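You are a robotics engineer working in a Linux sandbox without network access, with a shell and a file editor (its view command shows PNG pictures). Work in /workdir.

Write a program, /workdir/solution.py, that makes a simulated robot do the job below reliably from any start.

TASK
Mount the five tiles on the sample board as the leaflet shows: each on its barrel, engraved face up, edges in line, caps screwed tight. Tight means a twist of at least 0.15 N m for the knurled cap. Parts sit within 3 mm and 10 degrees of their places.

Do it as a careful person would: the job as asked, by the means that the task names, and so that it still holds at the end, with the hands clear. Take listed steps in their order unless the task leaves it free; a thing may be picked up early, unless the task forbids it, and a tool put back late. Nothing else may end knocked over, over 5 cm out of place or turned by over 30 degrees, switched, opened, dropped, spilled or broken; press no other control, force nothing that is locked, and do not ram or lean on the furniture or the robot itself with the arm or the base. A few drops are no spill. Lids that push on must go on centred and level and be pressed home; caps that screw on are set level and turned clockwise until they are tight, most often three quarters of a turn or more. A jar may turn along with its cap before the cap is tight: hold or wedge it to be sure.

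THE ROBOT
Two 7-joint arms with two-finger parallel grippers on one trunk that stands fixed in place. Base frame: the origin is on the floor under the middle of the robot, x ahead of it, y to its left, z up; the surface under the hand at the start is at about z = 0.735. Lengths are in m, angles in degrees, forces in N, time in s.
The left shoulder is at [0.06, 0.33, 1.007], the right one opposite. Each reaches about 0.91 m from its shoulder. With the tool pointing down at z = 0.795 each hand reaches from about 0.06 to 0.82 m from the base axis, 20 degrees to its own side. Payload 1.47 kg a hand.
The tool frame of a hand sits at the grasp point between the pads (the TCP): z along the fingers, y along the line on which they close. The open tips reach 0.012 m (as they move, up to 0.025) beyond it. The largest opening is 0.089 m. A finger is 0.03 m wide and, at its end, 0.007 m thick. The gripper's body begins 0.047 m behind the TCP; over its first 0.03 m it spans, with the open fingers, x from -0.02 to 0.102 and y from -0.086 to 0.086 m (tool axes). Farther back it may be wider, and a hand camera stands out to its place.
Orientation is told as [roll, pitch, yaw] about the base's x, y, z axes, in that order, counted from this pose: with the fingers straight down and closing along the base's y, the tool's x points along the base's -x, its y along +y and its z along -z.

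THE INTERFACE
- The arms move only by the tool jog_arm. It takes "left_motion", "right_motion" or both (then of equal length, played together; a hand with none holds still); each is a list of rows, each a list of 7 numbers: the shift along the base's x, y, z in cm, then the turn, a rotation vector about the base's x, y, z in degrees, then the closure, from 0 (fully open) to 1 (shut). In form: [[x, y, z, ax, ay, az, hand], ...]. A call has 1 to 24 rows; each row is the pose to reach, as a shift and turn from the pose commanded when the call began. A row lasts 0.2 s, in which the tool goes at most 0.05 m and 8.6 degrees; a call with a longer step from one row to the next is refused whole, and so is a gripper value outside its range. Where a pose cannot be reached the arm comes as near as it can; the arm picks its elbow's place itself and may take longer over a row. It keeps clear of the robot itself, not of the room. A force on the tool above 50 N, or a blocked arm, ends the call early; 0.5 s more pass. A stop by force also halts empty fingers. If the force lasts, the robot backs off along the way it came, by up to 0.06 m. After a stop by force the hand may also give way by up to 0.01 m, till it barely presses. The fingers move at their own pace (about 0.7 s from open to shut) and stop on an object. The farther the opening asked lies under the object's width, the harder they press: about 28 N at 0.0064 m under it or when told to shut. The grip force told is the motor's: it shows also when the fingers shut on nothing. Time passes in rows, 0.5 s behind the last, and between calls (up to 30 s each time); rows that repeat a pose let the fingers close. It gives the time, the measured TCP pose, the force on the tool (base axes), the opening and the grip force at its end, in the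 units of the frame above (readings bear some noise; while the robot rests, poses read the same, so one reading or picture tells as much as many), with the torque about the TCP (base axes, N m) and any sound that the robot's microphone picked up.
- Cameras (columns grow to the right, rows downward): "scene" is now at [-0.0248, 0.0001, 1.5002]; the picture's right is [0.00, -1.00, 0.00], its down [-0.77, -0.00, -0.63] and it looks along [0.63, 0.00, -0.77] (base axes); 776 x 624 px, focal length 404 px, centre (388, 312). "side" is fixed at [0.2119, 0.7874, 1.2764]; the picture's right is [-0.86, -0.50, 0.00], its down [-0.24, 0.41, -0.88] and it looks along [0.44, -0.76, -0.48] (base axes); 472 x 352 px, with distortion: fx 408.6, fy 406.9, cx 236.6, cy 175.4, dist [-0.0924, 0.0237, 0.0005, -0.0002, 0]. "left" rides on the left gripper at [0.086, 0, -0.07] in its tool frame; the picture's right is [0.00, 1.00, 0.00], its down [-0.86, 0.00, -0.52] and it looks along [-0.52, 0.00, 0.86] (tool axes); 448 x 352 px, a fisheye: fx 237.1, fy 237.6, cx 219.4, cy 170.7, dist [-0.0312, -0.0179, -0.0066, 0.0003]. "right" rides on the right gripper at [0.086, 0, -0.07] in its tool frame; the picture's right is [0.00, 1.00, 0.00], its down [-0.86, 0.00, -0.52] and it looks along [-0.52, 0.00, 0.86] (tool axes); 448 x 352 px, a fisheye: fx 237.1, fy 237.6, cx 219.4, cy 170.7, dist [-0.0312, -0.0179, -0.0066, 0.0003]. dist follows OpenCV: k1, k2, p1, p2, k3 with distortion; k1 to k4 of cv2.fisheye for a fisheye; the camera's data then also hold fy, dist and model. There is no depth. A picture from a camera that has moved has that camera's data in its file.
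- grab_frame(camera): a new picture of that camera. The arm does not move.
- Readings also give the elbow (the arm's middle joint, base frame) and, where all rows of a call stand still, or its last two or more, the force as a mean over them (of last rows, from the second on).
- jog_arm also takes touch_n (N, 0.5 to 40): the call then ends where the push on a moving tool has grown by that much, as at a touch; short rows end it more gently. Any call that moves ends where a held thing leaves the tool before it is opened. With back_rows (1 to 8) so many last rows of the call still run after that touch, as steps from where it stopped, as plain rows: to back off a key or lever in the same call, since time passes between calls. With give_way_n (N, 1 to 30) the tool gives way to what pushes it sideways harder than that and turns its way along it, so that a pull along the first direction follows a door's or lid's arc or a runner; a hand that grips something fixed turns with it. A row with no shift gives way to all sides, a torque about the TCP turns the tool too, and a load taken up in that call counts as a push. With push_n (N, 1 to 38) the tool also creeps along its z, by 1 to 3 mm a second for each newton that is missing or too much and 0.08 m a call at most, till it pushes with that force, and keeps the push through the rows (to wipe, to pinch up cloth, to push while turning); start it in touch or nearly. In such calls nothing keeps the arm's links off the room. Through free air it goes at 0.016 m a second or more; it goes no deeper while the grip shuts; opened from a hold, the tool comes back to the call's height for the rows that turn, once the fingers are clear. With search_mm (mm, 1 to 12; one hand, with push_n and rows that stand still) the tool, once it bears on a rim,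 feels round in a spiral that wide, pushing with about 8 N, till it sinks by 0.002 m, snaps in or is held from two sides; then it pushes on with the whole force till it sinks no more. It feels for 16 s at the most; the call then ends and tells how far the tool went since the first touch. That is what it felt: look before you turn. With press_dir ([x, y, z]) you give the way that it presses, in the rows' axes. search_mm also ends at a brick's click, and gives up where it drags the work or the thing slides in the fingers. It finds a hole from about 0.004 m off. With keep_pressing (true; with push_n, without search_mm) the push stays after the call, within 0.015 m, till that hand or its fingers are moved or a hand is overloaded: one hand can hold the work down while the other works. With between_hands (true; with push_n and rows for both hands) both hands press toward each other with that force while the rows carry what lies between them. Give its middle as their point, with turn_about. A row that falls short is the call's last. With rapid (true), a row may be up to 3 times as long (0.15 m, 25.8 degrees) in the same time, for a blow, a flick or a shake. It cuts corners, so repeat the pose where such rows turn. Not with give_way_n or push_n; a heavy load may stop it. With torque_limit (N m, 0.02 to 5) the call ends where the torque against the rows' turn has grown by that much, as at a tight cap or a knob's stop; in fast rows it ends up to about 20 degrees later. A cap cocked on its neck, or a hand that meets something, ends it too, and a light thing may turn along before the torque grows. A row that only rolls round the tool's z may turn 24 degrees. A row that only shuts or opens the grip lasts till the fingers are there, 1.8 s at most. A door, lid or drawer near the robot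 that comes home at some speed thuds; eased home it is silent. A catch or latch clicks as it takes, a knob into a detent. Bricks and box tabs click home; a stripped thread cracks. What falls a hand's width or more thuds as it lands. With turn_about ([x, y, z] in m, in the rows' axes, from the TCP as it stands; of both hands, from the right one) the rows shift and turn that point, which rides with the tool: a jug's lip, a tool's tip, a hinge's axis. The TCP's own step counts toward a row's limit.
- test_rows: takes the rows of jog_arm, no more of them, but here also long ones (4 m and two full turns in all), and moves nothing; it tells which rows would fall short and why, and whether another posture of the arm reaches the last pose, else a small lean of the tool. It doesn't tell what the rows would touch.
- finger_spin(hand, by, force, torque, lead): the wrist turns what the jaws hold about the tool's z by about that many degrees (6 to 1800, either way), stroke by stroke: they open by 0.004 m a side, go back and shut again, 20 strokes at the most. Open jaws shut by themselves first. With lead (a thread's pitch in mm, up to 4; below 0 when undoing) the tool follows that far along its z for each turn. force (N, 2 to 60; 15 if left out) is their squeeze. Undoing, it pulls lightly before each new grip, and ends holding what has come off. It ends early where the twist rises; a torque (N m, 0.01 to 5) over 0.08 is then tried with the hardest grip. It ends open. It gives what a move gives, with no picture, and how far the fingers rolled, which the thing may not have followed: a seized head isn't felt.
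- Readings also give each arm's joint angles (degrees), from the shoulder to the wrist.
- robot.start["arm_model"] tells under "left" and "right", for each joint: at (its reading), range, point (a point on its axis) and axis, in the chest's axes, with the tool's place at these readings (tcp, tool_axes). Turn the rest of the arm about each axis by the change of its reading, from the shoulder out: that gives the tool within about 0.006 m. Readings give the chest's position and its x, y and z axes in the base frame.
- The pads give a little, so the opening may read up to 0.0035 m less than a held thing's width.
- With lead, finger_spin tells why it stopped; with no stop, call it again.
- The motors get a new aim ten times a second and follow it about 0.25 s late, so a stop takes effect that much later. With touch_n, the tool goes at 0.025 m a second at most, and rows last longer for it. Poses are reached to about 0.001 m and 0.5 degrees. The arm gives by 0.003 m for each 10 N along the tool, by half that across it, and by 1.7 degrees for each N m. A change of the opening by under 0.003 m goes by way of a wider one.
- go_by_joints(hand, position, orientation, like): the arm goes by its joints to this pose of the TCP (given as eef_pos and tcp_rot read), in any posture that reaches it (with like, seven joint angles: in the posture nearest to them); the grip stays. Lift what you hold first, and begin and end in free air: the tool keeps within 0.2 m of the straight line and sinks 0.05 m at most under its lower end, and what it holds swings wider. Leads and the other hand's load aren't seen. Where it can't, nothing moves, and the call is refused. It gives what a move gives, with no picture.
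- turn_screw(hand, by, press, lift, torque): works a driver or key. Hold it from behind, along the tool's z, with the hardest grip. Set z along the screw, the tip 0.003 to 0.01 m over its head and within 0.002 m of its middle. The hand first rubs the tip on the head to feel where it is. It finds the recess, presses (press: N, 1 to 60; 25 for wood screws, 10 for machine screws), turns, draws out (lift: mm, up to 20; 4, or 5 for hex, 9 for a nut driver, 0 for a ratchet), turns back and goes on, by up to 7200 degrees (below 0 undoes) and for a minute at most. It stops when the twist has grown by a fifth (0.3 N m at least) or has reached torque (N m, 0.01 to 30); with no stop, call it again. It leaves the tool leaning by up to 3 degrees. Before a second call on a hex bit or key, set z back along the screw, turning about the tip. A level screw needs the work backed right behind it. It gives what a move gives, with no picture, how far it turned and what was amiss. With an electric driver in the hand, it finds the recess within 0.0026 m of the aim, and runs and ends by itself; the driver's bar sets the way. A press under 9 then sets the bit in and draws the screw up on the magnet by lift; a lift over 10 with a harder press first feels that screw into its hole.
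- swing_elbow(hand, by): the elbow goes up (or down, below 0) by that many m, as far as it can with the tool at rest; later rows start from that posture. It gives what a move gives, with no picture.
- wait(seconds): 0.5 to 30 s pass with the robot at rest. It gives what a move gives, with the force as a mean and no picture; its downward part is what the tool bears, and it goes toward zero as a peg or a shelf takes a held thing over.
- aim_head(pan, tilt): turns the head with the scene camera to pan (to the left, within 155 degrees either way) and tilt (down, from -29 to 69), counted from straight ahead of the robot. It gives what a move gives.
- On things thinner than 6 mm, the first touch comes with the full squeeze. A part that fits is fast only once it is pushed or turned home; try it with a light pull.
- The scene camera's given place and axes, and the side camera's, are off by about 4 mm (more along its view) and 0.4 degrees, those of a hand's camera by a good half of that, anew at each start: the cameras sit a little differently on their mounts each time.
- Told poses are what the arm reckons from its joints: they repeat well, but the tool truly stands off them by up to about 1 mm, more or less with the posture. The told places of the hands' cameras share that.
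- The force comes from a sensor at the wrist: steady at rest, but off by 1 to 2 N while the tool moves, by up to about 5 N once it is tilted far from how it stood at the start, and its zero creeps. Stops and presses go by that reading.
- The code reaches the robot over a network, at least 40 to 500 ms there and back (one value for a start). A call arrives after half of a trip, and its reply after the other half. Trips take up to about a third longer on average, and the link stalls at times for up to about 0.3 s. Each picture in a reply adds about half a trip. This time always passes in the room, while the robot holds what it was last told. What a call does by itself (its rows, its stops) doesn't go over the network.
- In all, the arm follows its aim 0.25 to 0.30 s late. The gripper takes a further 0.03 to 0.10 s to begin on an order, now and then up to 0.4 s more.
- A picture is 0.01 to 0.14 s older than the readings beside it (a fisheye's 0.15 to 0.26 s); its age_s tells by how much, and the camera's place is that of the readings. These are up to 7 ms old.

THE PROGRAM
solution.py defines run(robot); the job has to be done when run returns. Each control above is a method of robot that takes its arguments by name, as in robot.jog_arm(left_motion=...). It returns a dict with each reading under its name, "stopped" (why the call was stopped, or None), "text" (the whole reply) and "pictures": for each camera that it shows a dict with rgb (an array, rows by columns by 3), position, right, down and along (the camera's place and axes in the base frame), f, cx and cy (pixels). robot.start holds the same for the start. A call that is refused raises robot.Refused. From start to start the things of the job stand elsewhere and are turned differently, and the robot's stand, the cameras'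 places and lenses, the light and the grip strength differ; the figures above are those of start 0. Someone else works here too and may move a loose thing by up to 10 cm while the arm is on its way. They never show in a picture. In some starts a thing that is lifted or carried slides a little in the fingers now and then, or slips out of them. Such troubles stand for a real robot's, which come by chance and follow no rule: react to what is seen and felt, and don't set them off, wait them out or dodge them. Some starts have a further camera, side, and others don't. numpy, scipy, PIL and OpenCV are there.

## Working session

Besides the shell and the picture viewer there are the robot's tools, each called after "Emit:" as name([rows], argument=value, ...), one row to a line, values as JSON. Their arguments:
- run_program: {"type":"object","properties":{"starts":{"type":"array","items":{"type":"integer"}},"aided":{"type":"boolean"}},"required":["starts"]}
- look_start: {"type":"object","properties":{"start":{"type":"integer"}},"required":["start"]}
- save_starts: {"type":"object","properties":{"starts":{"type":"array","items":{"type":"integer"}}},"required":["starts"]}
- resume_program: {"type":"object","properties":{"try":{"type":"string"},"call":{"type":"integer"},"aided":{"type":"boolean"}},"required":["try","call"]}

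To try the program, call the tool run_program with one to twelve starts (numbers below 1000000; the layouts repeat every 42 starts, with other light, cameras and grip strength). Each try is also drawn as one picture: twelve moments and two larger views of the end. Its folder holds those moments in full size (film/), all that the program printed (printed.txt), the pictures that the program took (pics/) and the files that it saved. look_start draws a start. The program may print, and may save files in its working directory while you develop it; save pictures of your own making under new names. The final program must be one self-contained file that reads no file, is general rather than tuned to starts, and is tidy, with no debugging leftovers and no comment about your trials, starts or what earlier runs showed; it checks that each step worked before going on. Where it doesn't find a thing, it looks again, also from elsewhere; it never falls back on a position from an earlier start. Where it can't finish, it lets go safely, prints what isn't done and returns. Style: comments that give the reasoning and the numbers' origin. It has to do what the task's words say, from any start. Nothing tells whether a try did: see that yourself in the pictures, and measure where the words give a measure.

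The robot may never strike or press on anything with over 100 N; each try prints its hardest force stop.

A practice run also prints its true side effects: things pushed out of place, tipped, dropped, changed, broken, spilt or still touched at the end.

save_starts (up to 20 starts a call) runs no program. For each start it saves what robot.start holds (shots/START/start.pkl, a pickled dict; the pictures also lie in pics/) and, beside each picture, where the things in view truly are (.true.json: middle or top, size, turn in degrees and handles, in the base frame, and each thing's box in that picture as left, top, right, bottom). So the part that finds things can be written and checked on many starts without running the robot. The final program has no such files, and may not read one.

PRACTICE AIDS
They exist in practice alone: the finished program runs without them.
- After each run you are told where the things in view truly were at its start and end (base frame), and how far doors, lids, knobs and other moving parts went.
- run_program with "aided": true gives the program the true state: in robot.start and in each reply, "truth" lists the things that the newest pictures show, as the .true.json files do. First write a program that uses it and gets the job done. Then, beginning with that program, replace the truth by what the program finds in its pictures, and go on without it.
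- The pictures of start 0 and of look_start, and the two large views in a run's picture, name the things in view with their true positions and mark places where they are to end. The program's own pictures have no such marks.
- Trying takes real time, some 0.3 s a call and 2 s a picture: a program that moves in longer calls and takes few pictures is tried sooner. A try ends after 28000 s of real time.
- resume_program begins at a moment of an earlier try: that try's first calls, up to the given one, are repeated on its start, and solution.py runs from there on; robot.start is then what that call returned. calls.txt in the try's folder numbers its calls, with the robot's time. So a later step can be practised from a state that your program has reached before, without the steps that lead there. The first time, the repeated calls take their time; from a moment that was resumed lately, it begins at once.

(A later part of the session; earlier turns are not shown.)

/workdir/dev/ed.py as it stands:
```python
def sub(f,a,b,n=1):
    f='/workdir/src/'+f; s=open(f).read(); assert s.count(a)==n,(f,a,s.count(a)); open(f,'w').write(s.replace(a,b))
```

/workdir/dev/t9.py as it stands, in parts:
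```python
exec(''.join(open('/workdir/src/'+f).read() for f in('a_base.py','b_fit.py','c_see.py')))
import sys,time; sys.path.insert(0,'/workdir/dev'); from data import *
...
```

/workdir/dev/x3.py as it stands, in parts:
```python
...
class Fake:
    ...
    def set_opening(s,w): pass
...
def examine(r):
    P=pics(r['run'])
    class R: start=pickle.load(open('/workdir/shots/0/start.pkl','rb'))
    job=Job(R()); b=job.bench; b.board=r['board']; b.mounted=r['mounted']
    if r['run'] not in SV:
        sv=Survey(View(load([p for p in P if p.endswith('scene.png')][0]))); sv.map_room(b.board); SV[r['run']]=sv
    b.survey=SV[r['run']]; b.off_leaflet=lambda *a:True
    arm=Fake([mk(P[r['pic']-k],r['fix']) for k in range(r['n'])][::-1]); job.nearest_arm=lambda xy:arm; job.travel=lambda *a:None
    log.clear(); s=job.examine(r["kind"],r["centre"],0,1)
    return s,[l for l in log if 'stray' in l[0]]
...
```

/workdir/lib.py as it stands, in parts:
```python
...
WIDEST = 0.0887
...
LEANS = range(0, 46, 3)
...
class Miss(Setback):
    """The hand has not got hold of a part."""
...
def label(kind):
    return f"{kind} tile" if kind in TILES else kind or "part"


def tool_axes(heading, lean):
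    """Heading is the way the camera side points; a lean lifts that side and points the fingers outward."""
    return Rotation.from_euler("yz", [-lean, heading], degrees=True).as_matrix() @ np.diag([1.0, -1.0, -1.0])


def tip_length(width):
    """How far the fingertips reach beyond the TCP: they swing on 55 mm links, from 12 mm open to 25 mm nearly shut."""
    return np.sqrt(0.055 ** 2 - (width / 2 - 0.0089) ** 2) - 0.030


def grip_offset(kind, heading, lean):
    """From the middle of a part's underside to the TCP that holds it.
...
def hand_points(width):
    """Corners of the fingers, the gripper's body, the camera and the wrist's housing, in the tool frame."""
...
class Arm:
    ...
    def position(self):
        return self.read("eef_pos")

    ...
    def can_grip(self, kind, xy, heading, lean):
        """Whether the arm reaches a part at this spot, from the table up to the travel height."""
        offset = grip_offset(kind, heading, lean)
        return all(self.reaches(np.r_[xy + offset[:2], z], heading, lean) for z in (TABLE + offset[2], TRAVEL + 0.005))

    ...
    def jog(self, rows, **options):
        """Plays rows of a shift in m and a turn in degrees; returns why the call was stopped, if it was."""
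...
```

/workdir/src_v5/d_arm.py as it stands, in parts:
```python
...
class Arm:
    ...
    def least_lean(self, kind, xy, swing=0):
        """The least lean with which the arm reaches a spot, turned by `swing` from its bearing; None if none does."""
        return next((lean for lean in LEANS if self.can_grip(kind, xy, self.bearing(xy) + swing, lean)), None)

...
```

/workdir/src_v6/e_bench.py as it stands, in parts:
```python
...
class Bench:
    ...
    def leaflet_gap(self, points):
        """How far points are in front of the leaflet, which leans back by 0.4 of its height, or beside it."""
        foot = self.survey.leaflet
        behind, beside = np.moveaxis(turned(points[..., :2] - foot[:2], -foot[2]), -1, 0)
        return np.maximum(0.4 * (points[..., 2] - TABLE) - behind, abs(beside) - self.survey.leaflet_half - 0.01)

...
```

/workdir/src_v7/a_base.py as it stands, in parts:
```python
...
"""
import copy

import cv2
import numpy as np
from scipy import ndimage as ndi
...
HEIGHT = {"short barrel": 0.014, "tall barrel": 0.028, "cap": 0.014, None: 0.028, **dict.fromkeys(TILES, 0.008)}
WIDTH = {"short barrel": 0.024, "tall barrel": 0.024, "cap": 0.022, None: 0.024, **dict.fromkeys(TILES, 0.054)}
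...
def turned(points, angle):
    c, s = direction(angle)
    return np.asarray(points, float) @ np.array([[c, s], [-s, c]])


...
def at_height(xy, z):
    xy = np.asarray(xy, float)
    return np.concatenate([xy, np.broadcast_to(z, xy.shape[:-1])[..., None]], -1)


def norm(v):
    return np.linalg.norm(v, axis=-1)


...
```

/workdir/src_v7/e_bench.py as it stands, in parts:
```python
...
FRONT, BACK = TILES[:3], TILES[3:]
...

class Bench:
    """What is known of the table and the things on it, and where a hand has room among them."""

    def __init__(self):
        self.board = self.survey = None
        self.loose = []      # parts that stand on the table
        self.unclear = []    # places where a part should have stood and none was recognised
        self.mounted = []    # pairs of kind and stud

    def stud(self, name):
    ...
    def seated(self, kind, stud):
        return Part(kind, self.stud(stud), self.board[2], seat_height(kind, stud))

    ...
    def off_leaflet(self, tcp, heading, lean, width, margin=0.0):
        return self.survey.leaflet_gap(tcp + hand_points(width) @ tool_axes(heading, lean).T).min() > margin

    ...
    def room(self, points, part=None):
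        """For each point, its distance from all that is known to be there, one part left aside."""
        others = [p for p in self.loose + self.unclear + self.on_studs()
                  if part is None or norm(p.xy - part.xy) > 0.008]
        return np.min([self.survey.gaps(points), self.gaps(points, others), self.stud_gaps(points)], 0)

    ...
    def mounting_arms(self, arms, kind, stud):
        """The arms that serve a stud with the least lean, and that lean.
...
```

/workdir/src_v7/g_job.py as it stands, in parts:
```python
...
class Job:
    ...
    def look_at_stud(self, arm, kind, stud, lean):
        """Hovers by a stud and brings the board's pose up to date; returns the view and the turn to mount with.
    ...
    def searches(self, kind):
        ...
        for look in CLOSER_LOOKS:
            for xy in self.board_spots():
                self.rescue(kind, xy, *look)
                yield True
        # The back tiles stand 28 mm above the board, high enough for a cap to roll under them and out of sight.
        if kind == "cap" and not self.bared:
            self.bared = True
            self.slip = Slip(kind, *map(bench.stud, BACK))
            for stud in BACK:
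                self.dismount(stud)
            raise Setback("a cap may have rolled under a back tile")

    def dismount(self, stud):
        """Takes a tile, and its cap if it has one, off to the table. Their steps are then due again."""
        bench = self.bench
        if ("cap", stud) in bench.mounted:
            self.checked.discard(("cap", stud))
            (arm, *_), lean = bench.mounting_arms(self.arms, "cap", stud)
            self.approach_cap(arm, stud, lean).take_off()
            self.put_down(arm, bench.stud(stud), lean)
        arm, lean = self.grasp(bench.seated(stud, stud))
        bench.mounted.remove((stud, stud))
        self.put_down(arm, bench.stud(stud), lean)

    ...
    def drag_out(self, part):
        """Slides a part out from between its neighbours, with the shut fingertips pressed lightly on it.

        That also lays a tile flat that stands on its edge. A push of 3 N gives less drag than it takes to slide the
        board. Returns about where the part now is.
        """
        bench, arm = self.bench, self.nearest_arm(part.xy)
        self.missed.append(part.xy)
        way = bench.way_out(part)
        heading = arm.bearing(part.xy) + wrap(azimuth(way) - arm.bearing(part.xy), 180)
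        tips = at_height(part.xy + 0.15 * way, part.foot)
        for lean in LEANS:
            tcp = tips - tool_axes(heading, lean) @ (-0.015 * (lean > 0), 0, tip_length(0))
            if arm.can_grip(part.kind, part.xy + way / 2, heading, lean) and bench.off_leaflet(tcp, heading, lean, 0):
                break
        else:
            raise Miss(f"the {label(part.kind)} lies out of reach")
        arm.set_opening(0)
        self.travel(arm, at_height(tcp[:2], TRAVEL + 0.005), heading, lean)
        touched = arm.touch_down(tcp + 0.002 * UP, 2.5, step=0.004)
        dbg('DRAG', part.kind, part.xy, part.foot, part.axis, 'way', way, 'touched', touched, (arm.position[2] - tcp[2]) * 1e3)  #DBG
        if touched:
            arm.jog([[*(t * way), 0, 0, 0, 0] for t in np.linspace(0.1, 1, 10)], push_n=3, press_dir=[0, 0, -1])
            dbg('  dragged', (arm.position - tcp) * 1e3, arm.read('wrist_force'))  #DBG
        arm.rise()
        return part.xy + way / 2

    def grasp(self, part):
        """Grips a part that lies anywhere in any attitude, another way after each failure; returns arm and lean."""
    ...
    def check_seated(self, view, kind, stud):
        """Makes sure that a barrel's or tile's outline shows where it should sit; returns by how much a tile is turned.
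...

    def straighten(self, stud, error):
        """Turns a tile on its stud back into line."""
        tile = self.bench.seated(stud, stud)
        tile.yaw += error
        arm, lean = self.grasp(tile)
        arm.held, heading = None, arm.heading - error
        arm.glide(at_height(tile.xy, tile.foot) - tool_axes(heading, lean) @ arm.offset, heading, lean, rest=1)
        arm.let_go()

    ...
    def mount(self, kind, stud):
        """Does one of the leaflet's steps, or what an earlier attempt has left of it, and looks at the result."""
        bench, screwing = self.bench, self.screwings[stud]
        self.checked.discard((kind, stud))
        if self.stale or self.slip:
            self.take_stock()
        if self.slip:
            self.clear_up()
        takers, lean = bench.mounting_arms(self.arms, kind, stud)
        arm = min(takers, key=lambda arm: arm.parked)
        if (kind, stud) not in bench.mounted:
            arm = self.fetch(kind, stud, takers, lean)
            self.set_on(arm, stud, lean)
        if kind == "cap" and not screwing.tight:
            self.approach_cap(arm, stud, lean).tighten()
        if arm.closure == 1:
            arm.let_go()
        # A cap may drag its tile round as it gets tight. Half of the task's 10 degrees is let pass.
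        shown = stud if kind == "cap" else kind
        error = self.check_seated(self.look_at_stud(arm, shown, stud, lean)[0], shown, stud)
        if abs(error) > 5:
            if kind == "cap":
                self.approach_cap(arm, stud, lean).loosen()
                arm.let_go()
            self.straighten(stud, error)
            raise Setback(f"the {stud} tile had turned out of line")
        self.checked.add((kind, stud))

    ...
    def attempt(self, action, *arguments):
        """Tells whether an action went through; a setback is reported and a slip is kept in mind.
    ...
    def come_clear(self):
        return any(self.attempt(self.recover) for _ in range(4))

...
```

```bash
cd /workdir; cat src/f_screw.py; grep -v '^   \.' runs/028_start308/printed.txt | grep -E 'DROPPED' | tail -2;  awk '$1+0>1560 && $1+0<1590{f=1} $1+0>1590{f=0} f' runs/028_start308/printed.txt | cut -c1-200 | tail -30
```

```text
# ======== Screwing ========

TIGHT = 0.15        # from the task
PITCH = 0.001       # of the studs' thread
RUN_DOWN = 1450     # four turns take a cap from the start of the thread down onto its tile


class Screwing:
    """Turns one cap on its stud, stroke by stroke; `turned` counts the degrees clockwise since it was set on.

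    The strokes go round the stud's axis, which also serves a hand that has to lean. The studs are fast in the board,
    and the board's weight holds it against the twist.
    """

    def __init__(self, bench, stud):
        self.bench, self.stud = bench, stud
        self.turned, self.tight = 0.0, False
        self.arm = self.lean = self.axis = self.low = self.high = None

    def begin(self, arm, lean):
        """Finds the range of swings that the hand has; it either holds the cap or hovers over it."""
        self.arm, self.lean = arm, lean
        self.axis = (arm.position + arm.axes @ arm.offset)[:2] if arm.held else self.bench.stud(self.stud)
        arm.held = None
        cap, bearing = self.bench.seated("cap", self.stud), arm.bearing(self.axis)
        self.low = self.high = self.swing
        while self.low > -136 and self.bench.hand_fits(arm, cap, bearing + self.low - 5, lean):
            self.low -= 5
        while self.high < 136 and self.bench.hand_fits(arm, cap, bearing + self.high + 5, lean):
            self.high += 5

    @property
    def swing(self):
        return wrap(self.arm.heading - self.arm.bearing(self.axis))

    def roll(self, swing, pitch=0.0, **options):
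        """Turns the hand about the stud, to a swing, and follows the thread; returns whether it was stopped."""
        while abs(swing - self.swing) > 2:
            step = 8 if self.lean else 23       # a row may turn by 8.6 degrees, or by 24 about the tool's own axis
            angle = np.clip(swing - self.swing, -24 * step, 24 * step)
            count = int(np.ceil(abs(angle) / step))
            if self.lean:
                options["turn_about"] = [*(self.axis - self.arm.position[:2]).tolist(), 0.0]
            if self.arm.jog([[0, 0, a / 360 * pitch, 0, 0, a] for a in np.linspace(0, angle, count + 1)[1:]],
                            **options):
                return True
            if count < 24:
                break
        return False

    def grip_place(self):
        """The TCP for the cap at its present height. The fingertips stay 3.5 mm above the tile, lest they turn it."""
        rise = max((RUN_DOWN - self.turned) / 360 * PITCH, 0.0015)
        underside = at_height(self.axis, seat_height("cap", self.stud) + rise)
        return underside + grip_offset("cap", self.arm.heading, self.lean)

    def regrip(self, swing):
        """Takes hold anew at a swing; returns the moment that the sensor tells with the fingers open."""
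        arm = self.arm
        if arm.closure == 1:
            arm.let_go()
        # The hand wanders by a millimetre or two as it rolls, so it turns back raised, well clear of the tile.
        arm.go(self.grip_place() + 0.009 * UP, lean=self.lean)
        if self.roll(swing):
            raise Setback("the hand was stopped while turning back")
        arm.go(self.grip_place(), lean=self.lean)
        zero = arm.read("moment")[2]
        arm.grip(0)
        if abs(arm.width - WIDTH["cap"]) > 0.003:
            self.bench.mounted.remove(("cap", self.stud))
            raise Slip("cap", self.axis, self.axis)
        return zero

    def turn(self, angle, pitch=PITCH, **options):
        """Turns the cap by an angle, clockwise above 0; returns whether a stop ended that."""
        start, end = (self.high, self.low) if angle > 0 else (self.low, self.high)
        goal = self.turned + angle
        while abs(goal - self.turned) > 15:
            if self.arm.closure < 1 or abs(self.swing - end) < 30:
                self.regrip(start)
            before = self.swing
            stopped = self.roll(np.clip(before - (goal - self.turned), self.low, self.high), pitch, **options)
            self.turned += before - self.swing
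            dbg('turn', self.stud, round(self.turned), self.arm.read('wrist_force'), self.low, self.high, stopped)  #DBG
            if stopped:
                return True
            if abs(before - self.swing) < 5:
                raise Setback("the hand does not turn")
        return False

    def twist(self):
        """The greatest clockwise twist that the cap bears before the pads slip over its corners.

        The cap has twelve corners, so steps of 3 degrees through 36 pass one. Each is read at rest, where the sensor
        is steady, and the moment is taken about the stud's axis.
        """
        zero, most = self.regrip(self.high), 0.0
        for _ in range(12):
            self.roll(self.swing - 3)
            (dx, dy), (fx, fy, _) = self.arm.position[:2] - self.axis, self.arm.read("wrist_force")
            most = max(most, self.arm.read("moment")[2] - zero + dx * fy - dy * fx)
            if most >= TIGHT + 0.05:
                break
        dbg('TWIST', self.stud, round(self.turned), most)  #DBG
        return most

    def tighten(self):
        """Runs the cap down, draws it tight and measures that it is."""
        # A cap runs freely till it meets its tile. One that is stiff well before that is cocked and has to come off.
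        while self.turn(RUN_DOWN + 540 - self.turned, torque_limit=0.1) and self.turned < RUN_DOWN - 250:
            if self.twist() > 0.1:
                self.take_off()
                raise Setback("the cap has jammed on its way down")
            self.turned += 36
        dbg('DOWN', self.stud, round(self.turned))  #DBG
        # The pads slip at 0.16 to 0.3 N m, by the grip's strength, so they cannot strip the thread. Each corner that
        # they pass draws the cap a little tighter; two turns of that are repeated if the margin is under a third.
        twists = []
        while len(twists) < 2 and max(twists, default=0) < TIGHT + 0.05:
            self.turn(700, pitch=0)
            self.turned = RUN_DOWN
            twists.append(self.twist())
        if max(twists) < 0.05:
            self.take_off()
            raise Setback("the cap does not take its thread")
        if max(twists) < TIGHT:
            raise Setback("the cap does not get tight")
        self.tight = True

    def loosen(self):
        """Half a turn back frees the tile."""
        self.tight = False
        self.turn(-200)

    def take_off(self):
        """Unscrews the cap and ends holding it."""
        arm = self.arm
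        self.tight = False
        for _ in range(4):
            self.turn(-self.turned - 540)
            self.turned = 0.0
            if arm.comes_free():
                break
        else:
            raise Setback("the cap does not come off")
        self.bench.mounted.remove(("cap", self.stud))
        arm.take(Part("cap", self.axis, foot=tip_height(self.stud) + 0.005), WIDTH["cap"])
709.8 DROPPED cap t 0.444 (((0.553, -0.021, 0.756), 0))
809.4 DROPPED cap t 0.222 (((0.547, -0.292, 0.742), 0), ((0.553, -0.021, 0.756), 0))
1564.5 turn red -540 [-0.10 -1.60 -0.20] -139.176 140.824 False
   . 1565.5 r jog 4 {'touch_n': 3} [0.6314 0.0536 0.8174] h155 l-0.1 w0.0220 F [0.6, -0.8, -0.5] Mz -0.08 J7 -103.1 stopped in row 2 (right hand): the force on the tool changed by as much as was asked
   . 1566.5 r jog 1 {} [0.6302 0.0546 0.8177] h155 l-0.1 w0.0340 F [-0.2, 0.4, -0.4] Mz 0.0 J7 -103.0 
   . 1567.3 r jog 1 {} [0.6296 0.0553 0.8253] h155 l0.1 w0.0340 F [0.1, 0.3, -0.5] Mz 0.0 J7 -103.1 
   . 1570.6 r jog 12 {} [0.6300 0.0553 0.8256] h-105 l0.0 w0.0340 F [0.2, 0.4, -0.6] Mz 0.01 J7 142.9 
   . 1571.4 r jog 1 {} [0.6301 0.0545 0.8161] h-105 l-0.1 w0.0340 F [0.1, 0.1, 0.1] Mz -0.01 J7 143.1 
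   . 1572.4 r jog 1 {} [0.6304 0.0546 0.8159] h-105 l-0.1 w0.0220 F [1.1, 0.1, 0.1] Mz 0.0 J7 143.1 
   . 1575.5 r jog 13 {} [0.6306 0.0540 0.8165] h175 l0.2 w0.0212 F [-0.4, -2.1, -0.4] Mz -0.05 J7 -122.2 
1575.5 turn red -280 [-0.40 -2.10 -0.40] -139.176 140.824 False
   . 1576.5 r jog 1 {} [0.6300 0.0552 0.8170] h175 l0.2 w0.0336 F [0.4, 0.2, -0.6] Mz -0.01 J7 -122.1 
   . 1577.5 r jog 1 {} [0.6299 0.0543 0.8256] h175 l-0.2 w0.0336 F [0.0, 0.1, 0.0] Mz 0.0 J7 -121.9 
   . 1580.7 r jog 13 {} [0.6303 0.0552 0.8263] h-105 l-0.3 w0.0336 F [0.2, 0.0, -0.1] Mz 0.0 J7 143.9 
   . 1581.4 r jog 1 {} [0.6302 0.0538 0.8173] h-105 l0.2 w0.0336 F [0.0, 0.4, -0.3] Mz -0.01 J7 143.9 
   . 1582.4 r jog 1 {} [0.6304 0.0544 0.8161] h-105 l0.1 w0.0220 F [1.6, 1.5, -0.3] Mz 0.01 J7 143.9 
   . 1585.4 r jog 12 {} [0.6306 0.0538 0.8176] h155 l0.2 w0.0220 F [0.3, 0.5, -0.4] Mz -0.15 J7 -103.0 
1585.4 turn red -540 [0.3000 0.5000 -0.4000] -139.176 140.824 False
   . 1586.5 r jog 5 {'touch_n': 3} [0.6306 0.0537 0.8176] h155 l0.2 w0.0220 F [0.7, 0.4, -0.3] Mz -0.09 J7 -103.1 stopped in row 3 (right hand): the force on the tool changed by as much as was asked; 
1586.5 SETBACK the cap does not come off
Setback: the cap does not come off
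   . 1587.5 r jog 1 {} [0.6305 0.0547 0.8176] h155 l0.2 w0.0340 F [0.3, 0.4, -0.4] Mz 0.0 J7 -103.6 
   . 1588.4 r jog 1 {} [0.6302 0.0540 0.8357] h155 l0.4 w0.0340 F [0.4, 0.7, -0.3] Mz 0.0 J7 -104.0 
   . 1589.6 r jog 3 {} [0.5642 0.0094 0.9302] h155 l0.2 w0.0340 F [0.1, 0.1, -0.6] Mz 0.0 J7 -100.6 
   . 1593.2 r park [0.2494 -0.5201 0.9999] h-90 l0.2 w0.0340 F [0.4, 0.5, -0.2] Mz 0.0 J7 44.0 
```

```bash
cd /workdir; awk '$1+0>1480 && $1+0<1566{f=1} $1+0>1560{f=0} f' runs/028_start308/printed.txt | grep -E "turn|jog (1[0-9]|2[0-9]|[4-5] \{'touch)" | cut -c1-140 | tail -32; grep -E 'INSERT cap red' -B3 -A8 runs/028_start308/printed.txt | cut -c1-160 | head -30
```

```text
   . 1504.2 r jog 5 {'touch_n': 5} [0.6304 0.0540 0.8163] h-5 l-0.1 w0.0336 F [0.1, 0.6, -0.1] Mz 0.0 J7 49.9 
   . 1511.7 r jog 13 {} [0.6305 0.0539 0.8169] h175 l0.4 w0.0212 F [-1.2, -3.1, 0.6] Mz -0.08 J7 -122.4 
1511.7 turn red -281 [-1.20 -3.10 0.60] -139.176 140.824 False
   . 1517.8 r jog 13 {} [0.6311 0.0543 0.8264] h-105 l-0.2 w0.0336 F [0.3, 0.0, -0.6] Mz 0.0 J7 143.1 
   . 1522.5 r jog 12 {} [0.6297 0.0540 0.8173] h154 l0.0 w0.0216 F [-0.3, -0.8, -0.1] Mz -0.15 J7 -101.6 
1522.5 turn red -540 [-0.3000 -0.8000 -0.1000] -139.176 140.824 False
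   . 1523.7 r jog 4 {'touch_n': 3} [0.6297 0.0540 0.8173] h154 l0.0 w0.0216 F [0.5, -0.3, -0.6] Mz -0.08 J7 -101.7 stopped in row 3 (right h
   . 1528.6 r jog 12 {} [0.6305 0.0551 0.8255] h-105 l-0.2 w0.0336 F [0.1, 0.3, -0.4] Mz 0.0 J7 143.0 
   . 1533.7 r jog 13 {} [0.6307 0.0539 0.8170] h175 l-0.0 w0.0212 F [-2.4, -2.0, -0.3] Mz -0.07 J7 -121.9 
1533.7 turn red -280 [-2.40 -2.00 -0.30] -139.176 140.824 False
   . 1538.7 r jog 13 {} [0.6306 0.0542 0.8253] h-105 l0.2 w0.0336 F [0.3, 0.3, -0.2] Mz 0.0 J7 143.2 
   . 1543.4 r jog 12 {} [0.6304 0.0538 0.8177] h155 l-0.1 w0.0220 F [0.7, 0.0, -0.4] Mz -0.13 J7 -102.5 
1543.4 turn red -539 [0.7000 0.0000 -0.4000] -139.176 140.824 False
   . 1544.6 r jog 5 {'touch_n': 3} [0.6304 0.0538 0.8177] h155 l-0.1 w0.0220 F [-0.1, -0.8, -0.5] Mz -0.09 J7 -102.6 stopped in row 3 (right
   . 1549.4 r jog 12 {} [0.6308 0.0549 0.8251] h-105 l0.0 w0.0340 F [0.3, 0.6, -0.5] Mz 0.0 J7 143.2 
   . 1554.6 r jog 13 {} [0.6308 0.0539 0.8166] h175 l0.1 w0.0212 F [1.4, -1.6, -0.5] Mz -0.09 J7 -122.1 
1554.6 turn red -280 [1.40 -1.60 -0.50] -139.176 140.824 False
   . 1559.6 r jog 13 {} [0.6299 0.0547 0.8257] h-105 l-0.0 w0.0336 F [0.4, -0.4, -0.5] Mz 0.0 J7 143.8 
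   . 1564.5 r jog 12 {} [0.6314 0.0536 0.8174] h155 l-0.1 w0.0220 F [-0.1, -1.6, -0.2] Mz -0.11 J7 -103.1 
   . 908.2 r jog 2 {} [0.6316 0.0528 0.8358] h-5 l0.0 w0.0212 F [0.2, 0.2, 0.5] Mz 0.01 J7 46.9 
   . 909.4 r jog 3 {'touch_n': 6} [0.6312 0.0531 0.8234] h-5 l0.0 w0.0212 F [0.1, 0.3, -0.3] Mz 0.01 J7 47.1 
   . 911.3 r jog 7 {'touch_n': 6} [0.6306 0.0533 0.8164] h-5 l-0.1 w0.0212 F [-2.4, -0.6, 4.7] Mz -0.01 J7 47.1 
911.3 INSERT cap red sink 3.099 err [-0.4591 0.3393] [-2.40 -0.60 4.70]
   . 912.8 r jog 1 {} [0.6306 0.0532 0.8162] h-5 l-0.1 w0.0336 F [0.1, 0.5, 0.0] Mz 0.0 J7 47.1 
   . 913.7 r jog 1 {} [0.6307 0.0523 0.8361] h-5 l0.0 w0.0336 F [-0.1, 0.8, 0.2] Mz 0.0 J7 46.9 
   . 915.3 r jog 5 {} [0.5868 0.0292 0.8651] h25 l0.2 w0.0336 F [0.3, 0.5, -0.1] Mz 0.0 J7 20.2 
915.3 track [0.0424 0.1903 -0.1407] raised 0.010 153 1.000
915.3 SEEN red red 0.841 [-0.7500 -0.7500 0.0000 0.0000 0.0000 0.0000]
915.3 STEP (cap, teal)
   . 917.8 r jog 8 {} [0.5797 -0.2555 0.8653] h2 l11.8 w0.0888 F [0.2, 0.5, 0.2] Mz -0.02 J7 14.0 
   . 919.5 r jog 4 {} [0.5831 -0.3753 0.8651] h2 l11.8 w0.0888 F [0.1, 0.4, -0.3] Mz -0.01 J7 -5.0 
```

```bash
cd /workdir; awk '$1+0>1950 && $1+0<1990{f=1} $1+0>1990{f=0} f' runs/028_start312/printed.txt | grep -E "turn|jog (1[0-9]|2[0-9]|[1-5] \{'touch)" | cut -c1-140 | tail -12; echo; awk '/DISMOUNT/{f=1} /put down teal/{f=0} f' runs/028_start317/printed.txt | grep -E "put down|^[0-9.]+ turn|[1-5] \{'touch_n': 3" | cut -c1-140 | head -50; grep -c "does not come off" runs/*/printed.txt | grep -v ':0'
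```

```text
   . 1960.2 l jog 12 {} [0.6375 0.1434 0.8166] h110 l0.1 w0.0220 F [-3.6, -0.8, 0.0] Mz -0.12 J7 130.1 
1960.2 turn red -540 [-3.60 -0.80 0.00] -137.071 137.929 False
   . 1961.4 l jog 4 {'touch_n': 3} [0.6380 0.1433 0.8177] h110 l0.2 w0.0220 F [-4.5, -0.7, 0.3] Mz 0.01 J7 130.4 stopped in row 3 (left hand
   . 1967.1 l jog 12 {} [0.6397 0.1448 0.8243] h-155 l-0.0 w0.0340 F [-0.4, -1.2, -0.2] Mz 0.01 J7 -114.0 
   . 1972.0 l jog 12 {} [0.6386 0.1431 0.8167] h120 l-0.1 w0.0220 F [-1.4, -2.4, 0.1] Mz 0.0 J7 139.1 
1972.0 turn red -275 [-1.40 -2.40 0.10] -137.071 137.929 False
   . 1977.0 l jog 12 {} [0.6390 0.1439 0.8262] h-155 l0.1 w0.0340 F [0.0, -1.0, 0.0] Mz 0.0 J7 -114.0 
   . 1982.1 l jog 12 {} [0.6386 0.1429 0.8171] h110 l0.0 w0.0220 F [-2.7, -3.0, -0.1] Mz 0.01 J7 128.9 
1982.1 turn red -540 [-2.70 -3.00 -0.10] -137.071 137.929 False
   . 1983.5 l jog 4 {'touch_n': 3} [0.6390 0.1430 0.8248] h110 l0.0 w0.0220 F [-0.2, -0.9, -0.4] Mz 0.0 J7 129.0 
   . 1989.5 l jog 19 {} [0.4796 0.1399 0.8361] h-24 l0.1 w0.0220 F [0.0, -0.8, -0.1] Mz 0.0 J7 5.4 
   . 1993.6 l jog 11 {'touch_n': 5} [0.4792 0.1396 0.7625] h-24 l0.1 w0.0220 F [-0.1, -0.9, -0.1] Mz 0.0 J7 11.5 stopped in row 11 (left han

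1872.8 turn red 1175 [-6.90 -3.80 0.90] -138.918 136.082 False
1884.8 turn red 900 [0.0000 0.4000 -0.1000] -138.918 136.082 False
1896.6 turn red 625 [-1.0000 -0.3000 0.3000] -138.918 136.082 False
1908.4 turn red 351 [-2.00 -2.90 0.80] -138.918 136.082 False
1920.1 turn red 76 [-3.80 -1.90 0.40] -138.918 136.082 False
1931.7 turn red -199 [-0.3000 -0.5000 -0.1000] -138.918 136.082 False
1943.1 turn red -474 [0.2000 -1.1000 0.1000] -138.918 136.082 False
1953.1 turn red -540 [0.0000 -0.6000 0.1000] -138.918 136.082 False
   . 1954.8 r jog 4 {'touch_n': 3} [0.6022 0.0767 0.8246] h-36 l-0.1 w0.0220 F [-0.4, -0.4, 0.0] Mz -0.02 J7 72.5 
1964.5 put down cap [0.6150 -0.0250] lean 0 above 2.840 [19.80 46.40 11.70 84.80 -10.90 49.70 6.40] : the force on the tool changed by as mu
1983.5 put down red [0.5250 -0.0700] lean 0 above 2.251 [18.30 30.50 11.40 113.40 -9.60 37.00 6.60] : the force on the tool changed by as mu
2003.8 turn teal 1170 [-0.70 2.40 -0.20] -139.688 140.312 False
2015.8 turn teal 890 [-2.60 -0.50 0.20] -139.688 140.312 False
2028.0 turn teal 610 [-0.9000 -0.5000 -0.3000] -139.688 140.312 False
2040.2 turn teal 330 [-0.4000 0.0000 -0.3000] -139.688 140.312 False
2052.2 turn teal 50 [-0.6000 -0.2000 -0.2000] -139.688 140.312 False
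2064.1 turn teal -230 [-0.9000 -1.0000 -0.5000] -139.688 140.312 False
2076.0 turn teal -510 [0.0000 -0.4000 -0.1000] -139.688 140.312 False
2085.9 turn teal -540 [-0.1000 -0.7000 0.0000] -139.688 140.312 False
   . 2087.7 r jog 4 {'touch_n': 3} [0.4788 0.0597 0.8261] h-67 l0.1 w0.0215 F [-0.1, -0.4, -0.3] Mz 0.0 J7 111.4 
2098.3 put down cap [0.4200 -0.0550] lean 0 above 3.431 [22.00 18.50 14.80 132.40 -9.60 29.80 7.10] : the force on the tool changed by as mu
runs/025_start184/printed.txt:2
runs/025_start203/printed.txt:2
runs/025_start205/printed.txt:2
runs/026_start229/printed.txt:2
runs/028_start308/printed.txt:2
```

```bash
cd /workdir; sed -n 150,185p src/c_see.py; grep -H 'DROPPED FAR' runs/028*/printed.txt | sed 's#runs/##; s#/printed.txt##' | cut -c1-150; for s in 307 309 313; do echo == $s; t=$(grep 'DROPPED FAR' runs/028_start$s/printed.txt | cut -d' ' -f1); W=150 sh dev/ev.sh 028_start$s $t | head -22; done
```

```text
        self.to_clutter = self.signed_distance(~big | (self.leaflet_gap(at_height(self.plan.xy, TABLE)) < 0.03))
        self.to_edge = self.signed_distance(self.table)

    def leaflet_gap(self, points):
        """How far points are in front of the leaflet, which leans back by 0.4 of its height, or beside it."""
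        behind, beside = np.moveaxis(turned(points[..., :2] - self.leaflet[:2], -self.leaflet[2]), -1, 0)
        return np.maximum(0.4 * (points[..., 2] - TABLE) - behind, abs(beside) - self.leaflet_half - 0.01)

    def gaps(self, points):
        """How far points are from the leaflet and the other big things, which lie flat and count as 3 cm high."""
        clutter = np.maximum(self.at(self.to_clutter, points[..., :2]), points[..., 2] - TABLE - 0.03)
        return np.minimum(self.leaflet_gap(points), clutter)

    def open_table(self, xy, margin):
        """Whether spots are on the table and off the big things. A part at the edge makes that seem nearer."""
        return (self.gaps(at_height(xy, TABLE)) > margin) & (self.at(self.to_edge, xy) > -0.025)

    def find_parts(self, board):
        """The tiles, by outline and colour, and the round parts, which are too small here to be told apart."""
        plan, parts = self.plan, []

        def in_the_open(xy, margin):
            return self.open_table(xy, margin) and board_distance(xy, board) > margin

        score, yaw = plan.match(TILE_OUTLINE, range(0, 60, 10))
        for i in plan.peaks(score, 0.5, 0.02):
            colour = in_the_open(plan.xy[i], 0.015) and tile_colour(tile_shades(self.view, plan.xy[i]))
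            if colour and all(p.kind != colour and norm(p.xy - plan.xy[i]) > 0.045 for p in parts):
                parts.append(Part(colour, plan.xy[i], yaw[i]))
        # Metal shows as a spot under 4 cm across that is warmer than the blue table. The spot's middle is some
        # 12 mm above the table, so the part stands that much of the line of sight nearer to the camera.
        spots = self.warmer - ndi.grey_opening(self.warmer, size=21)
        for i in plan.peaks(cv2.GaussianBlur(spots, (0, 0), 2), 0.08, 0.012):
            xy = plan.xy[i] + (self.view.place[:2] - plan.xy[i]) * 0.012 / (self.view.place[2] - TABLE)
            alone = max(self.at(self.bare, plan.xy[i] + circle_outline(r)[0]).mean() for r in (0.02, 0.026)) > 0.5
            if alone and self.to_edge[i] > 0.015 and in_the_open(plan.xy[i], 0.006) and all(
028_start307:864.5 DROPPED FAR cap (((0.761, 0.170, 0.742), 0, [-0.0094 0.0720]))
028_start308:199.9 DROPPED FAR short barrel (((0.736, -0.080, 0.742), 0, [-0.0115 -0.1435]))
028_start309:1102.5 DROPPED FAR cap (((0.841, 0.072, 0.747), 52, [-0.0066 0.0116]))
028_start310:266.7 DROPPED FAR short barrel (((0.705, 0.250, 0.748), 42, [-0.0075 -0.0000]))
028_start311:1086.7 DROPPED FAR cap (((0.770, 0.178, 0.742), 0, [-0.0187 0.0136]))
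028_start312:295.8 DROPPED FAR tall barrel (((0.781, 0.060, 0.747), 90, [-0.0416 -0.0725]))
028_start313:1634.8 DROPPED FAR cap (((0.726, 0.330, 0.742), 0, [-0.0059 0.0896]))
028_start314:203.6 DROPPED FAR short barrel (((0.825, -0.225, 0.742), 0, [-0.0056 -0.1433]))
028_start315:1011.2 DROPPED FAR cap (((0.774, 0.181, 0.742), 0, [-0.0094 0.0926]))
028_start316:304.4 DROPPED FAR tall barrel (((0.783, 0.282, 0.747), 90, [-0.0238 0.0823]))
== 307
DROP MODE {('cap', 'teal'), ('cap', 'beige'), ('cap', 'black'), ('tall barrel', 'teal'), ('red', 'red')} {('cap', 'teal')}
864.5 DROPPED FAR cap (((0.761, 0.170, 0.742), 0, [-0.0094 0.0720]))
864.5 SETBACK the cap has slipped out of the fingers
937.3 DRAG cap [0.7601 0.1697] 0.735 [0.0000 0.0000 1.0000] way [-0.0500 0.0000] touched True 13.595
940.0   dragged [-50.01 0.05 0.99] [-0.5000 0.5000 0.1000]
959.0 DRAG cap [0.7608 0.1705] 0.735 [0.0000 0.0000 1.0000] way [-0.0500 0.0000] touched True 13.395
961.8   dragged [-50.06 -0.38 0.09] [0.2000 0.0000 0.1000]
977.1 DRAG cap [0.7642 0.1714] 0.735 [0.0000 0.0000 1.0000] way [-0.0500 0.0000] touched True 13.328
979.8   dragged [-49.53 -0.05 1.13] [-0.1000 0.4000 0.1000]
986.7 SETBACK the cap lies out of reach
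1024.1 DETOUR
1037.6 SETBACK the cap lies out of reach
1211.3 SETBACK the cap lies out of reach
1400.7 SETBACK the cap lies out of reach
1588.5 SETBACK the cap lies out of reach
1767.4 SETBACK the cap lies out of reach
1950.6 SETBACK the cap lies out of reach
2128.7 SETBACK the cap lies out of reach
Giving up: practice time is up
Not done: cap for the teal tile
== 309
DROP MODE {('cap', 'black'), ('cap', 'beige'), ('tall barrel', 'red'), ('cap', 'teal'), ('white', 'white')} {('cap', 'teal')}
1102.5 DROPPED FAR cap (((0.841, 0.072, 0.747), 52, [-0.0066 0.0116]))
1102.5 SETBACK the cap has slipped out of the fingers
1515.4 SETBACK the cap lies out of reach
1879.5 SETBACK the cap lies out of reach
2195.2 SETBACK the cap lies out of reach
Giving up: practice time is up
Not done: cap for the teal tile
== 313
DROP MODE {('cap', 'black'), ('short barrel', 'white'), ('black', 'black'), ('cap', 'teal'), ('cap', 'beige')} {('cap', 'teal')}
1634.8 DROPPED FAR cap (((0.726, 0.330, 0.742), 0, [-0.0059 0.0896]))
1634.8 SETBACK the cap has slipped out of the fingers
1706.7 DETOUR
1717.9 DRAG cap [0.7257 0.3304] 0.735 [0.0000 0.0000 1.0000] way [-0.0500 0.0000] touched True 13.428
1720.6   dragged [-50.35 -0.15 4.03] [1.40 0.80 0.50]
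1737.4 SETBACK the left arm fell short
1751.2 SETBACK the cap lies out of reach
1979.9 SETBACK the cap lies out of reach
2195.6 SETBACK the cap lies out of reach
Giving up: practice time is up
Not done: cap for the teal tile
```

```bash
cd /workdir/dev; cat ed.py; cat mkhook.py; cat ../src/z_dbg.py; grep -n "off_leaflet\|hand_fits" ../src/*.py
```

```text
def sub(f,a,b,n=1):
    f='/workdir/src/'+f; s=open(f).read(); assert s.count(a)==n,(f,a,s.count(a)); open(f,'w').write(s.replace(a,b))
"""usage: mkhook.py drop starts -- undo starts  -> dev/hook.py (practice only)"""
import sys,json,glob
def C(a): return [[t for t in json.load(open(glob.glob(f'/workdir/shots/{int(s)%42}/pics/*scene.true.json')[0]))['things'] if 'board' in t['name']][0]['centre'][:2] for s in a]
a=sys.argv[1:]+['--']; i=a.index('--')
open('/workdir/dev/hook.py','w').write('DROP_BOARDS=%r\nUNDO_BOARDS=%r\n'%(C(a[:i]),C([x for x in a[i:] if x!='--']))+open('/workdir/dev/hook0.py').read())


_T = [0.0]
def _f(x):
    if isinstance(x, (float, np.floating)): return '%.3f' % x
    if isinstance(x, np.ndarray): return '[' + ' '.join(('%.4f' if abs(x).max() < 1.2 else '%.2f') % v for v in x.ravel()) + ']'
    if isinstance(x, (list, tuple)): return '(' + ', '.join(_f(v) for v in x) + ')'
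    return str(x)
def dbg(*a): print('%.1f' % _T[0], *[_f(x) for x in a])
def note(arm, *a):
    r = arm.reply; _T[0] = r['time']
    print('   . %.1f' % r['time'], arm.side[0], *a, _f(arm.position), 'h%.0f l%.1f' % (arm.heading, arm.lean), 'w%.4f' % arm.width, 'F', r[arm.side + '_wrist_force'], 'Mz', r[arm.side + '_moment'][2], 'J7', r[arm.side + '_joint angles'][6], r['stopped'] or '')
_R = []; _N = [0]; _TR = [None]
class Spy:
    def __init__(s, r): s.r = r
    def __getattr__(s, k): return getattr(s.r, k)
    def grab_frame(s, **k):
        r = s.r.grab_frame(**k); _N[0] += 1; _TR[0] = r.get('truth'); _R.append(dict(tag='pic', pic=_N[0] - 1, t=_T[0], truth=_TR[0])); return r
def rec(tag, **k): _R.append(dict(tag=tag, pic=_N[0] - 1, t=_T[0], **k))
def finish():
    import pickle; pickle.dump(_R, open('rec.pkl', 'wb')); print(' ' * 4000)
def hook(job): pass
../src/e_bench.py:61:    def off_leaflet(self, tcp, heading, lean, width, margin=0.0):
../src/e_bench.py:64:    def hand_fits(self, arm, part, heading, lean, margin=0.01):
../src/e_bench.py:68:                and self.off_leaflet(tcp, heading, lean, WIDTH[part.kind] + 0.012, margin))
../src/e_bench.py:141:                leans = [lean for lean in LEANS if self.hand_fits(arm, part, heading, lean, 0)][:1]
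../src/e_bench.py:143:                if (turn == 0 if lying else part.axis[2] < 0) and self.hand_fits(arm, part, heading, tipping):
../src/e_bench.py:178:                if all(abs(swing - turn) <= 125 and self.hand_fits(arm, part, bearing + swing - turn, lean)
../src/f_screw.py:29:        while self.low > -136 and self.bench.hand_fits(arm, cap, bearing + self.low - 5, lean):
../src/f_screw.py:31:        while self.high < 136 and self.bench.hand_fits(arm, cap, bearing + self.high + 5, lean):
../src/g_job.py:378:                if arm.reaches(place, heading, lean) and self.bench.off_leaflet(place, heading, lean, WIDEST, 0.02):
../src/g_job.py:460:            if arm.can_grip(part.kind, part.xy + way / 2, heading, lean) and bench.off_leaflet(tcp, heading, lean, 0):
```

```bash
cd /workdir/dev; cat > /tmp/e.py <<'EOF'
from ed import sub
sub('e_bench.py','''    def off_leaflet(self, tcp, heading, lean, width, margin=0.0):
        return self.survey.leaflet_gap(tcp + hand_points(width) @ tool_axes(heading, lean).T).min() > margin

    def hand_fits(self, arm, part, heading, lean, margin=0.01):
        """Whether the hand gets to a part in this attitude and stays so far off the leaflet."""
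        tcp = at_height(part.xy, part.foot) + grip_offset(part.kind, heading, lean)
        return (arm.can_grip(part.kind, part.xy, heading, lean)
                and self.off_leaflet(tcp, heading, lean, WIDTH[part.kind] + 0.012, margin))
''','''    def to_leaflet(self, tcp, heading, lean, width):
        return self.survey.leaflet_gap(tcp + hand_points(width) @ tool_axes(heading, lean).T).min()

    def grip_room(self, arm, part, heading, lean):
        """How far a hand that grips a part in this attitude stays off the leaflet, provided that it gets there."""
        if not arm.can_grip(part.kind, part.xy, heading, lean):
            return -np.inf
        tcp = at_height(part.xy, part.foot) + grip_offset(part.kind, heading, lean)
        return self.to_leaflet(tcp, heading, lean, WIDTH[part.kind] + 0.012)

    def hand_fits(self, arm, part, heading, lean):
        return self.grip_room(arm, part, heading, lean) > 0.01
''')
sub('e_bench.py','''class Bench:
    """What is known''','''def least_lean(room):
    """The least lean that keeps a hand off the leaflet, by a function that tells the gap; None if there is none.

    For a part that touches the leaflet, the lean that comes nearest to that has to do. The survey's plan is true at
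    6 mm above the table and so shows the leaflet's foot that much too near; the hand also comes down by touch.
    """
    lean = max(LEANS, key=lambda lean: min(room(lean), 0))
    return lean if room(lean) > -0.009 else None


class Bench:
    """What is known''')
sub('e_bench.py','''                leans = [lean for lean in LEANS if self.hand_fits(arm, part, heading, lean, 0)][:1]
''','''                least = least_lean(partial(self.grip_room, arm, part, heading))
                leans = [] if least is None else [least]
''')
sub('a_base.py','''import copy

''','''import copy
from functools import partial

''')
sub('g_job.py','''self.bench.off_leaflet(place, heading, lean, WIDEST, 0.02):''','''self.bench.to_leaflet(place, heading, lean, WIDEST) > 0.02:''')
sub('g_job.py','''        tips = at_height(part.xy + 0.15 * way, part.foot)
        for lean in LEANS:
            tcp = tips - tool_axes(heading, lean) @ (-0.015 * (lean > 0), 0, tip_length(0))
            if arm.can_grip(part.kind, part.xy + way / 2, heading, lean) and bench.off_leaflet(tcp, heading, lean, 0):
                break
        else:
            raise Miss(f"the {label(part.kind)} lies out of reach")
        arm.set_opening(0)
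''','''        tips = at_height(part.xy + part.radius / 4 * way / norm(way), part.foot)

        def pose(lean):
            """A leaning hand bears on the part with the low corner of its tips."""
            return tips - tool_axes(heading, lean) @ (-0.015 * (lean > 0), 0, tip_length(0)), heading, lean

        lean = least_lean(lambda lean: bench.to_leaflet(*pose(lean), 0)
                          if arm.can_grip(part.kind, part.xy + way / 2, heading, lean) else -np.inf)
        if lean is None:
            raise Miss(f"the {label(part.kind)} lies out of reach")
        tcp = pose(lean)[0]
        arm.set_opening(0)
''')
sub('g_job.py','''        if touched:
            arm.jog([[*(t * way)''','''        tallest = HEIGHT[part.kind] * abs(part.axis[2]) + 2 * part.radius * norm(part.axis[:2])
        if arm.position[2] > tcp[2] + tallest + 0.006:
            raise Miss(f"the fingers met something above the {label(part.kind)}")
        if touched:
            arm.jog([[*(t * way)''')
sub('g_job.py','''            for stud in BACK:
                self.dismount(stud)
''','''            for stud in BACK * 2:
                if (stud, stud) in bench.mounted and not self.attempt(self.dismount, stud):
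                    self.come_clear()
''')
sub('g_job.py','''        arm, lean = self.grasp(bench.seated(stud, stud))
        bench.mounted.remove((stud, stud))
''','''        (arm, *_), lean = bench.mounting_arms(self.arms, stud, stud)
        tile = bench.seated(stud, stud)
        tile.yaw += self.turn_of(arm, stud, stud, lean)
        arm, lean = self.grasp(tile)
        bench.mounted.remove((stud, stud))
''')
sub('g_job.py','''    def straighten(self, stud, error):''','''    def turn_of(self, arm, kind, stud, lean):
        """Takes a look at a mounted barrel or tile; returns by how much a tile is turned."""
        return self.check_seated(self.look_at_stud(arm, kind, stud, lean)[0], kind, stud)

    def straighten(self, stud, error):''')
sub('g_job.py','''        shown = stud if kind == "cap" else kind
        error = self.check_seated(self.look_at_stud(arm, shown, stud, lean)[0], shown, stud)
''','''        error = self.turn_of(arm, stud if kind == "cap" else kind, stud, lean)
''')
EOF
python3 /tmp/e.py 2>&1 || (cp /tmp/e.py ./_e.py; python3 _e.py; rm _e.py); cd ..; sh build.sh; sed -i 's/b.off_leaflet=lambda \*a:True/b.to_leaflet=lambda *a:1/' dev/x3.py
```

```text
Traceback (most recent call last):
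  File "/tmp/e.py", line 1, in <module>
    from ed import sub
ModuleNotFoundError: No module named 'ed'
```

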